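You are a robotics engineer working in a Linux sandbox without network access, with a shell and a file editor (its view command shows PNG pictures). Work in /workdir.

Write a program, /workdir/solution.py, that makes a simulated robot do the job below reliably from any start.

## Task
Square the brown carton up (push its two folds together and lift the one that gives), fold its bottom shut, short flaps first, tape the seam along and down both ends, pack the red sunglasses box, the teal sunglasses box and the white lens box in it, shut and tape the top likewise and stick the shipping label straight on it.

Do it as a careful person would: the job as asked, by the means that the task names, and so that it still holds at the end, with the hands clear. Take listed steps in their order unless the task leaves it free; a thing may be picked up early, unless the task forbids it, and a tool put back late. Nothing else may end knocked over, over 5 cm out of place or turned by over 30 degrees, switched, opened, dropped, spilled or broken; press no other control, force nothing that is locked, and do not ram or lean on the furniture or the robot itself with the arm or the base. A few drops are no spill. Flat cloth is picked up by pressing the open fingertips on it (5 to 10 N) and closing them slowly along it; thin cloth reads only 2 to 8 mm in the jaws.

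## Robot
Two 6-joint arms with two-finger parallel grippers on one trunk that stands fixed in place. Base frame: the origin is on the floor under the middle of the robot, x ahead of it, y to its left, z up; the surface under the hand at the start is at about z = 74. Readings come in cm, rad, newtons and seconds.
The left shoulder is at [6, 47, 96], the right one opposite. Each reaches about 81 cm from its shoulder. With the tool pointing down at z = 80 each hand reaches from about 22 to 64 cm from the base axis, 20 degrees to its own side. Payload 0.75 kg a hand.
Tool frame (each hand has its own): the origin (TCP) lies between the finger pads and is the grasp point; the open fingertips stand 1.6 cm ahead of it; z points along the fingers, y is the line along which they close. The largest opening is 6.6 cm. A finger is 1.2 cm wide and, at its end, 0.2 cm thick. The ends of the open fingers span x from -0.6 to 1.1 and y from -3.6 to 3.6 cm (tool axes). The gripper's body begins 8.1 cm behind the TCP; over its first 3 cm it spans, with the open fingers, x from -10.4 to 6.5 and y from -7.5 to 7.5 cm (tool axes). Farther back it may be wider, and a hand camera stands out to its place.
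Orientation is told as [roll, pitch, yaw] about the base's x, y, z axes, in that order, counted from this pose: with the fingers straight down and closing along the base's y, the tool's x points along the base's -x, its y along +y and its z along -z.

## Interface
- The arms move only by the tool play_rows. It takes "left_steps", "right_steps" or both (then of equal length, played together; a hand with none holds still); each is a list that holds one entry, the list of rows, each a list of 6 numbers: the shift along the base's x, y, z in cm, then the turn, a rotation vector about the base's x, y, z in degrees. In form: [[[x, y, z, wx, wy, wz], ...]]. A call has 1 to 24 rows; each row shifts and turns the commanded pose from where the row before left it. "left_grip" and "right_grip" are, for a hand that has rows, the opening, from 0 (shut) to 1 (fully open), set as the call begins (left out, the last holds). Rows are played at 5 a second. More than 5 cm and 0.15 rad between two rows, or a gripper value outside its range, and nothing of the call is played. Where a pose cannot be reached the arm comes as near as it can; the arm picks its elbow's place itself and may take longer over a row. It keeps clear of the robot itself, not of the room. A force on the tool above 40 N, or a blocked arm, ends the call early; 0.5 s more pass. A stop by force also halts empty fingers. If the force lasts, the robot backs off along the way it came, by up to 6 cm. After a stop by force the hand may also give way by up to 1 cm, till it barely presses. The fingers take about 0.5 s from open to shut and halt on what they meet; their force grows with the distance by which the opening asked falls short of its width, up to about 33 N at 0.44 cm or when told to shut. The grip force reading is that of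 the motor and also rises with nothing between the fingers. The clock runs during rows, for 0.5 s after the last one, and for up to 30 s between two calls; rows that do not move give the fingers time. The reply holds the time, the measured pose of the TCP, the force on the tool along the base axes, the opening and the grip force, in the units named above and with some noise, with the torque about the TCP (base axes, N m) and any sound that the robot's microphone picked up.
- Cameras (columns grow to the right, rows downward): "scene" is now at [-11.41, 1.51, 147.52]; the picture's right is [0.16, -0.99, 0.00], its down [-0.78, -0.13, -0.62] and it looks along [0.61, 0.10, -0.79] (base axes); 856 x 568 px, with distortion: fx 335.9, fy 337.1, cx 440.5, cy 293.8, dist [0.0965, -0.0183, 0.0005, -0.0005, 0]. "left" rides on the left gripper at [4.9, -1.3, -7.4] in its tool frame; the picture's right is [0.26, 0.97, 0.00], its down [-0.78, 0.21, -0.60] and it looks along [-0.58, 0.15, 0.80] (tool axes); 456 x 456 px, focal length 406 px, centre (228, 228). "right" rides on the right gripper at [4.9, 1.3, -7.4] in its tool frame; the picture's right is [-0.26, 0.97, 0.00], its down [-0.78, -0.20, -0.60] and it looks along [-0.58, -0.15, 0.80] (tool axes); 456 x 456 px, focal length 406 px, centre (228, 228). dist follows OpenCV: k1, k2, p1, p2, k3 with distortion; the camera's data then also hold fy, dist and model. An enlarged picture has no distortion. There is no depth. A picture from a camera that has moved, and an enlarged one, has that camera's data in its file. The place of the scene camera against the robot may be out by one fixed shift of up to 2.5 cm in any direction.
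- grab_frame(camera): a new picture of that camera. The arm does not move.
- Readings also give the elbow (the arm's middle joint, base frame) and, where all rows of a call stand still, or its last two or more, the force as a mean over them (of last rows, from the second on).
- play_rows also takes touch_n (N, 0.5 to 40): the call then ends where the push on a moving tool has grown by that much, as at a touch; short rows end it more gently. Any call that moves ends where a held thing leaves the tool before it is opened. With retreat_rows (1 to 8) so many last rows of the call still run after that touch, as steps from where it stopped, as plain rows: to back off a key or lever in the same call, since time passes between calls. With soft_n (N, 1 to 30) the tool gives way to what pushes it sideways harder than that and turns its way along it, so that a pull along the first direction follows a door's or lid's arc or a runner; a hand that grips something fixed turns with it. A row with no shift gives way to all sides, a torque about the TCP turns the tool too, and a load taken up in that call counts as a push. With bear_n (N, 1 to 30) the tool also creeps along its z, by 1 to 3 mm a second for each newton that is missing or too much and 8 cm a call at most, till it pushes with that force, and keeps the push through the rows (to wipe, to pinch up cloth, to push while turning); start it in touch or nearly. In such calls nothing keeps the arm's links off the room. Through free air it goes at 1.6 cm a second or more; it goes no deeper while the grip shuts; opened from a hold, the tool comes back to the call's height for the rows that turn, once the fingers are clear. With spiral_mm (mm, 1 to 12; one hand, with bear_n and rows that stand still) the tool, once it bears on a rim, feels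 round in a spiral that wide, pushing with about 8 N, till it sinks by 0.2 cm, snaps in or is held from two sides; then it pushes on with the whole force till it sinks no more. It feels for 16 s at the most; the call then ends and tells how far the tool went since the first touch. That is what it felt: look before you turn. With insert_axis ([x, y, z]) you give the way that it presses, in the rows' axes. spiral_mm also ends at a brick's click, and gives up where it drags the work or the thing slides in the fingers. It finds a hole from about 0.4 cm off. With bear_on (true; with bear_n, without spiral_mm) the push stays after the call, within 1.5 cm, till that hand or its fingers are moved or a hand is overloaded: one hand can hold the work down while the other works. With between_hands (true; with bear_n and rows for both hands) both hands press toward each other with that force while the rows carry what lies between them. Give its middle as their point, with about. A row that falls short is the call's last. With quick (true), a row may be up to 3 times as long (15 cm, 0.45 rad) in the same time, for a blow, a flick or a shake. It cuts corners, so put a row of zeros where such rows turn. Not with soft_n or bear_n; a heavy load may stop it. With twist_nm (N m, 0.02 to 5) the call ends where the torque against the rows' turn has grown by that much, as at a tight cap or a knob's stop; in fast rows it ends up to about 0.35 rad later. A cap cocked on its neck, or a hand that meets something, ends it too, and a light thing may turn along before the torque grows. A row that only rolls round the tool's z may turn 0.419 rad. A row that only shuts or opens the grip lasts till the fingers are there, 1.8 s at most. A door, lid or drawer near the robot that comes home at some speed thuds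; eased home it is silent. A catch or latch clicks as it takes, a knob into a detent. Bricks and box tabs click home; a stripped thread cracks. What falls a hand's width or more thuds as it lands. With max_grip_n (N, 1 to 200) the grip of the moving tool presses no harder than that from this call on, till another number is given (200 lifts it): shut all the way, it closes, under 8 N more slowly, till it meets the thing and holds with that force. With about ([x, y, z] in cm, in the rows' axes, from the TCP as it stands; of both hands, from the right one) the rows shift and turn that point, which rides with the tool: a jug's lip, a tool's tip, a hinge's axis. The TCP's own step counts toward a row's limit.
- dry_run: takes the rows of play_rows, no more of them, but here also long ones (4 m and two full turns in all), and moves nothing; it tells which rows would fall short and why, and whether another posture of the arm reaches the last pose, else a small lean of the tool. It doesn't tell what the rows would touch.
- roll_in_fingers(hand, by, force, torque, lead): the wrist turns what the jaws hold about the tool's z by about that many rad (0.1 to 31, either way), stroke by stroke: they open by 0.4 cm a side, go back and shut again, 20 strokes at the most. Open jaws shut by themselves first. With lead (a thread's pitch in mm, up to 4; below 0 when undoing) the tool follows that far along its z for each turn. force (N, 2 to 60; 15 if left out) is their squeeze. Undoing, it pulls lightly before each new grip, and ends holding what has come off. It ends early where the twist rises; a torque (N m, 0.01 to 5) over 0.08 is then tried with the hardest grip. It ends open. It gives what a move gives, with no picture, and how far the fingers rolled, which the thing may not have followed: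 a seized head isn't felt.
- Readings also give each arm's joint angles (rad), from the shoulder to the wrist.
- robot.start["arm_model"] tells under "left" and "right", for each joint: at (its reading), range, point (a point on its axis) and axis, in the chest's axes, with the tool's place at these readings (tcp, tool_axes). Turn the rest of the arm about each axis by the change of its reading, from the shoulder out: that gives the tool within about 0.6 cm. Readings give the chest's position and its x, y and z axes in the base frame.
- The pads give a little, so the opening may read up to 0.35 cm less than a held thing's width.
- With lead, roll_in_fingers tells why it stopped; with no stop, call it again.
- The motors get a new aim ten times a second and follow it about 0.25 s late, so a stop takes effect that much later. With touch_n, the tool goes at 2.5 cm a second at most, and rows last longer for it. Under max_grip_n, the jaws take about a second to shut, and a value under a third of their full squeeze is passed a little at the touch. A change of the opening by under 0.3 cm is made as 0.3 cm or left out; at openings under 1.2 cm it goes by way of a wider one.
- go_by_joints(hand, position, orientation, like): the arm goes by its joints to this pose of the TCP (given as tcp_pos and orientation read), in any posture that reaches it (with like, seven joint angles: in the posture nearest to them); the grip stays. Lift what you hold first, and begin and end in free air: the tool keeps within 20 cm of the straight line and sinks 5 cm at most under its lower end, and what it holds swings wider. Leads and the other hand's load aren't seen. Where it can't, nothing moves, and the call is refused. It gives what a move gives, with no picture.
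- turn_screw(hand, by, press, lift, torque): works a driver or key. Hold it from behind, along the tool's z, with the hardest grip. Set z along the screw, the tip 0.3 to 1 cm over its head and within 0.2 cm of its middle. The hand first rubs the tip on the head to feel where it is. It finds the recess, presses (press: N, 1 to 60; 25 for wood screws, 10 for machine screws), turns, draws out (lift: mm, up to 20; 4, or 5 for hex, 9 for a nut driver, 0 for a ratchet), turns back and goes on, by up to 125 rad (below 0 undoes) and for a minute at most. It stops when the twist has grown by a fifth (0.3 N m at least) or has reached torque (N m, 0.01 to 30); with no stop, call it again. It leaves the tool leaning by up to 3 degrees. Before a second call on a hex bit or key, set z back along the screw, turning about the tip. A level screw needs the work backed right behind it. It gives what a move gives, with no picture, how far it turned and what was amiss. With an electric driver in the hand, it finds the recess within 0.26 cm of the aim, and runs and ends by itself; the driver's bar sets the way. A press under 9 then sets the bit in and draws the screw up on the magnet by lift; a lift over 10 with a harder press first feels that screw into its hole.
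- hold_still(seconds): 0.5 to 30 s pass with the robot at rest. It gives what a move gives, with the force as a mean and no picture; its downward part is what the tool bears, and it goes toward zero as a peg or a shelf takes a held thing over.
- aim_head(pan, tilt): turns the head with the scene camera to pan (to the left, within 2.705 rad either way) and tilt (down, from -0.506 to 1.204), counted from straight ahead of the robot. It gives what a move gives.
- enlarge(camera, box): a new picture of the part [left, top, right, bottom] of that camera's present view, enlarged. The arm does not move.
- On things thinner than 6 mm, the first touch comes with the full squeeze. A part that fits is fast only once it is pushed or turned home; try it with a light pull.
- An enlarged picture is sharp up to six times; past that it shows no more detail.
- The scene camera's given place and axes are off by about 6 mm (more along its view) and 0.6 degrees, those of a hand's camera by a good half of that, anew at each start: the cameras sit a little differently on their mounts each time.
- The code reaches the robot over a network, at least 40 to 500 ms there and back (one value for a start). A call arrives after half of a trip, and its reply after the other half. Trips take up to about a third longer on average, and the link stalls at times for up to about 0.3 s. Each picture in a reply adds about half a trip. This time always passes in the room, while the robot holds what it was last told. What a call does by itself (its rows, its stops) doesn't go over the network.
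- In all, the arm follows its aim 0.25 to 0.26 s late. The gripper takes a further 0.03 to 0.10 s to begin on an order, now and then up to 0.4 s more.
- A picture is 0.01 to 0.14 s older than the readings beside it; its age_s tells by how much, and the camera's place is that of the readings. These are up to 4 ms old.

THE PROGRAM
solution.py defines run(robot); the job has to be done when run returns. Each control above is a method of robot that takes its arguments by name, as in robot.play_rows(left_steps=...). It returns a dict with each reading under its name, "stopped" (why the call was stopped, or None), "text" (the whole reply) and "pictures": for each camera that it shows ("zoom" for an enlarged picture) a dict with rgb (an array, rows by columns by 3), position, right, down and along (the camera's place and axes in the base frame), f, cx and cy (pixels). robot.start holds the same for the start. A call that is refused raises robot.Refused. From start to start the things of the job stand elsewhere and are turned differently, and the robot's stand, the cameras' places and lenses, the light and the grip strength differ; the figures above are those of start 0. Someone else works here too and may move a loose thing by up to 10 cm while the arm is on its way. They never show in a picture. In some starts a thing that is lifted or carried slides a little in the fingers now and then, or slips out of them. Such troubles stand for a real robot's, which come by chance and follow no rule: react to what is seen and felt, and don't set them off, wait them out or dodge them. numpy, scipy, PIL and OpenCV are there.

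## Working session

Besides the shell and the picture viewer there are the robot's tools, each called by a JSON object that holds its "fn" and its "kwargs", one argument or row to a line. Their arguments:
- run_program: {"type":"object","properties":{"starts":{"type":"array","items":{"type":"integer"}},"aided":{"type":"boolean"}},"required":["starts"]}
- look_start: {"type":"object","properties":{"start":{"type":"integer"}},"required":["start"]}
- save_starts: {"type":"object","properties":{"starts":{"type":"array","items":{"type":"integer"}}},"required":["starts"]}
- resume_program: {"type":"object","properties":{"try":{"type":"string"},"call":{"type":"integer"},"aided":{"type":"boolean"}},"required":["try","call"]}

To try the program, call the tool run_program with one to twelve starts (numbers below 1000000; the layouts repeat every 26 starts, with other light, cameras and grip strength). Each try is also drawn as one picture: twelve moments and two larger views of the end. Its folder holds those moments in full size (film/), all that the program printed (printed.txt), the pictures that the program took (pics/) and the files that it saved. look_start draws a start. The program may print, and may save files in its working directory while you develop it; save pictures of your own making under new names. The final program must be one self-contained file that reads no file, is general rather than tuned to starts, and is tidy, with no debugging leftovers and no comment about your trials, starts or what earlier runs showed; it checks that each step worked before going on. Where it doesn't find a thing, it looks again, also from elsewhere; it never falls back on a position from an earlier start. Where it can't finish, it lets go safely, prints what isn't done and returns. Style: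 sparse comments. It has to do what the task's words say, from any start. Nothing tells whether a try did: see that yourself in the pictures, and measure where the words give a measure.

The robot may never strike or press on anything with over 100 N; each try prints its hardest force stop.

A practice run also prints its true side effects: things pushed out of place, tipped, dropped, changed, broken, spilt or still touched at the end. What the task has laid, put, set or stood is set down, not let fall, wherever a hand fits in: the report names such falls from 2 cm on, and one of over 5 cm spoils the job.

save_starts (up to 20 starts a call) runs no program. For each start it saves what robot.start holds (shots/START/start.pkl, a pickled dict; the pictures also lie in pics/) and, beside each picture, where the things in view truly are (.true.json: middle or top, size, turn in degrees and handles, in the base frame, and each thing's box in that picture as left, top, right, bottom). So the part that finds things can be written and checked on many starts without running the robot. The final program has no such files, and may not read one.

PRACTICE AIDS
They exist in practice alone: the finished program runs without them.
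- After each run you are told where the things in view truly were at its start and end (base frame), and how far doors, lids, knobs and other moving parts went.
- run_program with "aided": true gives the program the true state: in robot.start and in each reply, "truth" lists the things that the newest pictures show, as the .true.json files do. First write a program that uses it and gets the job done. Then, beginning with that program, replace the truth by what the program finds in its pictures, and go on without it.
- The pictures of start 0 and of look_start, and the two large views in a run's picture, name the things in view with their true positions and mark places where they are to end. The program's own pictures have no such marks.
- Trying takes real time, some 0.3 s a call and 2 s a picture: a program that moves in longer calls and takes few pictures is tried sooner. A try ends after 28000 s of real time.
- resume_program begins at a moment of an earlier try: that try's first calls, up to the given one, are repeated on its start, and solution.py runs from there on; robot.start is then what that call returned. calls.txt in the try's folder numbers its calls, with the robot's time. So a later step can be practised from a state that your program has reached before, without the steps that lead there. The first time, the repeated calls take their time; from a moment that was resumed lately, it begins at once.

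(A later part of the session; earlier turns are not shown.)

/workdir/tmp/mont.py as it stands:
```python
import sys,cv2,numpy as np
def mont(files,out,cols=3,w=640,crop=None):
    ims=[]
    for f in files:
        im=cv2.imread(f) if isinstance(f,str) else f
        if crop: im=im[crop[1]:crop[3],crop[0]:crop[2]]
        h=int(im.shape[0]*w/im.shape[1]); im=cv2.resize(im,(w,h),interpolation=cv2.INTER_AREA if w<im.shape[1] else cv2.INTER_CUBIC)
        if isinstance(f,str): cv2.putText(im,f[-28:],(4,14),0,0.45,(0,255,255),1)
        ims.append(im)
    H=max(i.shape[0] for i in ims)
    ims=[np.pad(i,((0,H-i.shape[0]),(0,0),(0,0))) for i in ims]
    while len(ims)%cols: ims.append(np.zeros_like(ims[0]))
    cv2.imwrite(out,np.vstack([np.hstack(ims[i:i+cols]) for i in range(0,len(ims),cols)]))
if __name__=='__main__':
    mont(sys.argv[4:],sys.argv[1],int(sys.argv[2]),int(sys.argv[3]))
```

View /workdir/tmp/m.png

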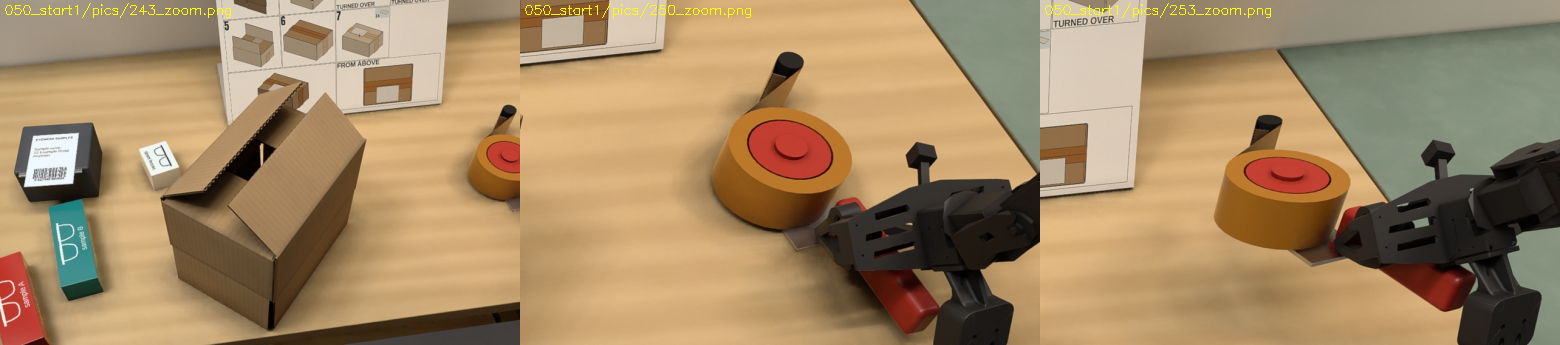

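```bash
cd /workdir && wc -l src/* dev/* && cat b.sh lg.sh sh.sh
```

```text
  385 src/10_core.py
   93 src/20_things.py
  466 src/50_job.py
    9 src/60_tape.py
  139 src/base.py
   13 dev/t1.py
   17 dev/t2.py
    8 dev/t3.py
   32 dev/t4.py
  168 dev/truth.py
 1330 total
#!/bin/bash
# b.sh [-r run mark] files...
cd /workdir
if [ "$1" = "-r" ]; then f=$(ls -d runs/$2*|tail -1)/mark_$3.pkl; shift 3; fi
cat src/[0-9]*.py $@ > solution.py
if [ -n "$f" ]; then echo "STATE = '$(base64 -w0 $f)'" >> solution.py; python3 -c "import pickle;print('resume','$f'.split('/')[1],pickle.load(open('$f','rb'))['n'])"; fi
python3 -m py_compile solution.py
#!/bin/bash
# lg.sh from to [run]
cd /workdir; d=${3:+$(ls -d runs/$3*|tail -1)}; d=${d:-$(ls -d runs/*|tail -1)}
sed -n "$1,$2p" $d/log.txt | sed 's/  */ /g; s/\[ /[/g; s/\. / /g; s/\.\]/]/g; s/ \]/]/g; s/play_ //' | cut -c1-230
#!/bin/bash
# sh.sh pattern cols width [run]
cd /workdir; d=${4:+$(ls -d runs/$4*|tail -1)}; d=${d:-$(ls -d runs/*|tail -1)}
python3 tmp/mont.py tmp/m.png $2 $3 $(ls $d/pics/*.png | grep -v /000_ | grep -E "$1")
```

```bash
cd /workdir && cat src/10_core.py
```

```text
"""Squares up a carton, shuts and tapes it, packs it and labels it. Lengths are in cm, angles in degrees."""
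from itertools import product

import cv2
import numpy as np
from scipy import ndimage
from scipy.optimize import least_squares, minimize
from scipy.spatial.transform import Rotation

TABLE = 74.0
EX, EY, EZ = np.eye(3)
DOWN = np.diag([-1.0, 1.0, -1.0])
SIDES = ("left", "right")
OPEN = 6.6


class Trouble(Exception):
    """A step did not work."""


# ---------------------------------------------------------------- geometry

def vec(*v):
    return np.array(v, float)


def norm(v):
    return float(np.linalg.norm(v))


def unit(v):
    return np.asarray(v, float) / (norm(v) + 1e-12)


def sin(deg):
    return np.sin(np.radians(deg))


def cos(deg):
    return np.cos(np.radians(deg))


def spin(w):
    return cv2.Rodrigues(np.radians(np.asarray(w, float)))[0]


def turn(axis, deg):
    return spin(unit(axis) * deg)


def rotvec(R):
    return np.degrees(Rotation.from_matrix(R).as_rotvec())


def wrap(a, period=360.0):
    return (a + period / 2) % period - period / 2


def heading(deg):
    return vec(cos(deg), sin(deg), 0)


def azimuth(v):
    return float(np.degrees(np.arctan2(v[1], v[0])))


def level(p, z):
    return vec(p[0], p[1], z)


def tool(z, y):
    """Tool axes with the fingers along z, closing as nearly as possible along y."""
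    z = unit(z)
    y = unit(y - z * np.dot(y, z))
    return np.column_stack([np.cross(y, z), y, z])


def leaning(yaw, lean, roll=0.0):
    """Fingers down, leaning toward the heading yaw; without roll the hand camera is below."""
    return turn(EZ, yaw) @ turn(EY, -lean) @ DOWN @ turn(EZ, roll)


def tip(p, R):
    """The pose that puts the fingertips at p."""
    return p - 1.6 * R[:, 2], R


def shifted(pose, d):
    return pose[0] + d, pose[1]


def backed(pose, d):
    return shifted(pose, -d * pose[1][:, 2])


def between(path, cm=3.0, deg=6.0):
    yield path[0]
    for (p, R), (q, S) in zip(path, path[1:]):
        w = rotvec(S @ R.T)
        n = int(max(norm(q - p) / cm, norm(w) / deg)) + 1
        for t in np.arange(1, n + 1) / n:
            yield p + t * (q - p), spin(t * w) @ R


# ---------------------------------------------------------------- the arms

SHOULDER = {"left": vec(6, 47, 96), "right": vec(6, -47, 96)}
UPPER, FORE, HAND, CRANK = 30.594, 30.0, 20.0, 11.31
LIMITS = np.array([[-175, 175], [-104, 70], [16, 178], [-175, 175], [-105, 126], [-175, 175]], float)
FLANGE = np.array([[0, 0, -1.0], [0, 1, 0], [1, 0, 0]])


def elbow(side, q):
    return SHOULDER[side] + UPPER * (heading(q[0]) * sin(q[1] + CRANK) + EZ * cos(q[1] + CRANK))


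def forearm(q):
    return turn(EZ, q[0]) @ turn(EY, q[1] + q[2] - 90)


def reached(side, q):
    F = forearm(q)
    R = F @ turn(EX, q[3]) @ turn(EY, q[4]) @ turn(EX, q[5]) @ FLANGE.T
    return elbow(side, q) + FORE * F[:, 0] + HAND * R[:, 2], R


def postures(side, p, R):
    """The two elbow-up sets of joint angles of a pose, and the reach that is left."""
    w = p - HAND * R[:, 2] - SHOULDER[side]
    d = norm(w)
    bend = np.degrees(np.arccos(np.clip((d * d - UPPER ** 2 - FORE ** 2) / (2 * UPPER * FORE), -1, 1)))
    upper = np.degrees(np.arctan2(np.hypot(w[0], w[1]), w[2]) - np.arctan2(FORE * sin(bend), UPPER + FORE * cos(bend)))
    arm = [azimuth(w), upper - CRANK, bend + CRANK]
    M = forearm(arm).T @ R @ FLANGE
    a, b, c = np.degrees([np.arctan2(M[1, 0], -M[2, 0]), np.arccos(np.clip(M[0, 0], -1, 1)), np.arctan2(M[0, 1], M[0, 2])])
    return [vec(*arm, a, b, c), vec(*arm, wrap(a + 180), -b, wrap(c + 180))], UPPER + FORE - d


def within(side, p, R):
    """The pose itself, or the nearest that the arm reaches."""
    w = p - HAND * R[:, 2] - SHOULDER[side]
    return p - unit(w) * max(0.0, norm(w) - UPPER - FORE + 0.5), R


def margin(side, path, q):
    """The least room that the joints keep along a path begun in the posture q, and the last posture."""
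    least = 90.0
    for p, R in between(path):
        both, spare = postures(side, p, R)
        both = [q + wrap(c - q) for c in both]
        step = [np.abs(c - q)[3:].sum() for c in both]
        q = both[int(np.argmin(step))]
        least = min(least, (q - LIMITS[:, 0]).min(), (LIMITS[:, 1] - q).min(), 10 * (spare - 0.4), 110 - min(step), abs(q[4]))
    return least, q


def roomiest(side, path):
    """The most room that a path can be followed with, and the posture to begin it in."""
    return max(((margin(side, path, q)[0], q) for q in postures(side, *path[0])[0]), key=lambda m: m[0])


def arm_balls(side, p, R, gap=0.0, tips=False):
    """Hand and forearm as balls (x, y, z, radius); the last two centimetres of the fingers only with tips."""
    finger = [(0.3, 0.7)] * tips + [(3.2, 0.9), (5.3, 1.4), (7.6, 1.8)]
    hand = [(-0.1 * d, k * (gap / 2 + 0.8 * r), 1.6 - d, r) for k in (-1, 1) for d, r in finger]
    hand += [(x, y, -9.8, 1.8) for x in (-0.7, 0.7) for y in (-5.7, -2.9, 0, 2.9, 5.7)]
    hand += [(x, y, -10.2, 2.0) for x in (-8.4, -5.4) for y in (-0.6, 0.6)]
    hand += [(4.9, -1.3 if side == "left" else 1.3, -8.0, 1.7), (0, 0, -13.5, 3.4), (0, 0, -17, 3.4), (0, 0, -20.5, 3.6)]
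    balls = np.array(hand)
    balls[:, :3] = p + balls[:, :3] @ R.T
    fore = np.linspace(p - HAND * R[:, 2], elbow(side, postures(side, p, R)[0][0]), 6)[1:]
    return np.vstack([balls, np.c_[fore, np.full(5, 3.4)]])


def block(centre, axes, size):
    return np.asarray(centre, float), np.asarray(axes, float), np.asarray(size, float) / 2


STAND = [block((-13, 0, 41.7), np.eye(3), (60, 200, 83.4))] + [block(p - 6 * EZ, np.eye(3), (13, 13, 16)) for p in SHOULDER.values()]


def distance(points, box):
    centre, axes, half = box
    d = np.abs((points - centre) @ axes) - half
    return np.linalg.norm(np.maximum(d, 0), axis=-1) + np.minimum(d.max(-1), 0)


def clearance(balls, blocks, other=None):
    least = (balls[:, 2] - balls[:, 3]).min() - TABLE + 0.8
    for box in blocks:
        least = min(least, (distance(balls[:, :3], box) - balls[:, 3]).min())
    if other is not None:
        apart = np.linalg.norm(balls[:, None, :3] - other[:, :3], axis=2) - balls[:, None, 3] - other[:, 3]
        least = min(least, apart.min() - 2.0)
    return least


def merit(side, path, blocks, gap=0.0, others=None, floor=-9.0):
    """How well a path suits an arm, up to 2: the lesser of its clearance and a tenth of its joints' room."""
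    least = min(2.0, *(postures(side, p, R)[1] - 0.4 for p, R in path))
    for i, (p, R) in enumerate(path):
        if least < floor:
            return least
        other = None if others is None else others[min(i, len(others) - 1)]
        least = min(least, clearance(arm_balls(side, p, R, gap), blocks, other))
    return least if least < floor else min(least, roomiest(side, path)[0] / 10)


def choose(side, options, blocks, gap=0.0, others=None):
    """Of the options (cost, path, anything), the one whose merit exceeds its cost most; its merit comes first."""
    best, score = None, -np.inf
    for option in sorted(options, key=lambda o: o[0]):
        if 2.0 - option[0] <= score:
            break
        m = merit(side, option[1], blocks, gap, others, score + option[0])
        if m - option[0] > score:
            best, score = (m, *option[1:]), m - option[0]
    return best


class Rig:
    """Moves the arms and keeps track of the poses that they were told to take."""

    def __init__(self, robot):
        self.robot, self.state = robot, robot.start
        self.aim, self.lost = {s: self.pose(s) for s in SIDES}, set()

    def pose(self, side):
        R = Rotation.from_euler("xyz", self.state[side + "_orientation"]).as_matrix() @ DOWN
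        return vec(*self.state[side + "_tcp_pos"]), R

    def tip(self, side):
        p, R = self.pose(side)
        return p + 1.6 * R[:, 2]

    def force(self, side):
        return vec(*self.state[side + "_wrist_force"])

    def gap(self, side):
        return self.state[side + "_finger_gap"]

    def joints(self, side):
        q = np.degrees(np.delete(self.state[side + "_joint angles"], 2))
        return q * [-1, 1, 1, -1, 1, -1] if side == "left" else q

    def balls(self, side):
        return arm_balls(side, *self.pose(side), self.gap(side))

    def move(self, paths, speed=12.0, turning=35.0, gaps=None, **options):
        """Follows a pose or a list of poses with each hand named. With touch_n it tells whether it was stopped."""
        paths = {s: p if isinstance(p, list) else [p] for s, p in paths.items()}
        rows, at = {s: [] for s in paths}, dict(self.aim)
        for k in range(max(map(len, paths.values()))):
            legs = {}
            for s, path in paths.items():
                p, R = within(s, *path[min(k, len(path) - 1)])
                legs[s], at[s] = np.r_[p - at[s][0], rotvec(R @ at[s][1].T)], (p, R)
            seconds = max(max(norm(d[:3]) / speed, norm(d[3:]) / turning) for d in legs.values())
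            n = max(1, int(np.ceil(5 * seconds - 1e-6)))
            for s, d in legs.items():
                rows[s] += [(d / n).tolist()] * n
        for i in range(0, max(map(len, rows.values())), 24):
            call = {s + "_steps": [r[i:i + 24]] for s, r in rows.items()}
            call.update({s + "_grip": float(np.clip(g / OPEN, 0, 1)) for s, g in (gaps or {}).items()})
            self.state = self.robot.play_rows(**call, **options)
            short = "out of reach" in self.state["text"]
            if self.state["stopped"] and "touch_n" in options and not short:
                for s in paths:
                    (p, R), (q, S) = self.aim[s], at[s]
                    t = (self.pose(s)[0] - p) @ (q - p) / (norm(q - p) ** 2 + 1e-9)
                    self.aim[s] = p + t * (q - p), spin(t * rotvec(S @ R.T)) @ R
                return True
            if self.state["stopped"] or short:
                self.aim.update({s: self.pose(s) for s in paths})
                self.lost.update(paths)
                raise Trouble(self.state["stopped"] or "a pose is out of reach")
        self.aim = at
        if "bear_n" in options:
            self.aim.update({s: self.pose(s) for s in paths})
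            self.lost.update(paths)
        return False

    def nudge(self, side, d, **options):
        return self.move({side: shifted(self.aim[side], d)}, **options)

    def grip(self, side, gap, **options):
        self.move({side: self.aim[side]}, gaps={side: gap}, **options)

    def wait(self, seconds):
        self.state = self.robot.hold_still(seconds=seconds)

    def settle(self, side, p):
        """Takes up the lag that the joints' friction leaves."""
        lag = p - self.pose(side)[0]
        if norm(lag) > 0.15:
            self.nudge(side, lag * min(1.0, 1.5 / norm(lag)), speed=4)

    def touch(self, side, d, newtons=7):
        """Feels along d; friction can pass for a touch, so it takes two stops at one place. Gives the fingertips' place."""
        end, way, last = self.tip(side) + d, unit(d), None
        for _ in range(12):
            left = (end - self.tip(side)) @ way
            if left < 0.1:
                return None
            if self.nudge(side, (left + 0.6) * way, speed=2, touch_n=newtons):
                if last is not None and (self.tip(side) - last) @ way < 0.2:
                    break
                last = self.tip(side)
        return self.tip(side)

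    def hop(self, side, q, halvings=3):
        p, R = reached(side, q)
        like = np.radians(np.insert(q * [-1, 1, 1, -1, 1, -1] if side == "left" else q, 2, 0))
        try:
            self.state = self.robot.go_by_joints(hand=side, position=p.tolist(), like=like.tolist(),
                                                 orientation=Rotation.from_matrix(R @ DOWN).as_euler("xyz").tolist())
        except self.robot.Refused as refusal:
            if not halvings:
                raise Trouble(str(refusal))
            self.hop(side, (self.joints(side) + q) / 2, halvings - 1)
            return self.hop(side, q, halvings - 1)
        if self.state["stopped"]:
            self.aim[side] = self.pose(side)
            raise Trouble(self.state["stopped"])
        self.aim[side] = p, R
        self.lost.discard(side)

    def travel(self, side, path, blocks, gap=None):
        """Goes through free air to the first pose of a path, in a posture that can follow the whole of it."""
        other = self.balls(SIDES[side == "left"])
        now = self.joints(side)
        room, goal = roomiest(side, path)
        for q in postures(side, *path[0])[0]:
            if q[4] * now[4] > 0 and margin(side, path, q)[0] >= min(room, 20):
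                goal = q
        gap = self.gap(side) if gap is None else gap

        def free(q):
            return clearance(arm_balls(side, *reached(side, q), gap, True), blocks, other)

        if gap < self.gap(side) - 0.3 or gap > self.gap(side) + 0.3 and free(now) > 1:
            self.grip(side, gap)

        def steps(a, b):
            return np.linspace(a, b, int(np.abs((b - a) * [1.6, 1.6, 1.4, 1, 1, 0.8]).max() / 7) + 2)[1:]

        def raised(q, yaw, reach):
            return np.r_[yaw, postures(side, SHOULDER[side] + vec(reach, 0, 12), DOWN)[0][0][1:3], q[3:]]

        def lifted(q, height):
            p, R = reached(side, q)
            both, spare = postures(side, p + height * EZ, R)
            return min((q + wrap(c - q) for c in both), key=lambda c: np.abs(c - q).sum())

        routes = [[goal]] if goal[4] * now[4] > 0 else []
        for height in (4, 8) if routes else ():
            route = [lifted(now, height), lifted(goal, height), goal]
            routes += [route] * all((LIMITS[:, 0] + 3 < q).all() and (q < LIMITS[:, 1] - 3).all() for q in route)
        for reach in (42, 34, 26):
            up, down = raised(now, now[0], reach), raised(goal, goal[0], reach)
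            if goal[4] * now[4] > 0:
                routes += [[down, goal], [up, goal], [up, down, goal]]
            routes += [[up, raised(now, now[0] / 3, reach), raised(goal, now[0] / 3, reach), down, goal]]
        needed = min(3.0, free(now) - 0.3, free(goal) - 0.3)
        scores = []
        for route in routes:
            scores.append(min(free(q) for a, b in zip([now] + route, route) for q in steps(a, b)))
            if scores[-1] >= needed:
                break
        if max(scores) < min(needed, 0):
            raise Trouble("no free way for the %s arm" % side)
        route, poses = routes[int(np.argmax(scores))], []
        for a, b in zip([now] + route, route):
            if a[4] * b[4] > 0 and min(abs(a[4]), abs(b[4])) > 12:
                poses += [reached(side, q) for q in steps(a, b)]
                continue
            if poses:
                self.move({side: poses}, speed=24, turning=42)
            poses = []
            self.hop(side, b)
        self.move({side: poses + [path[0]]}, speed=24, turning=42)
        if gap > self.gap(side) + 0.3:
            self.grip(side, gap)
        if side in self.lost and free(goal) > 1.5:
            self.hop(side, goal)
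```

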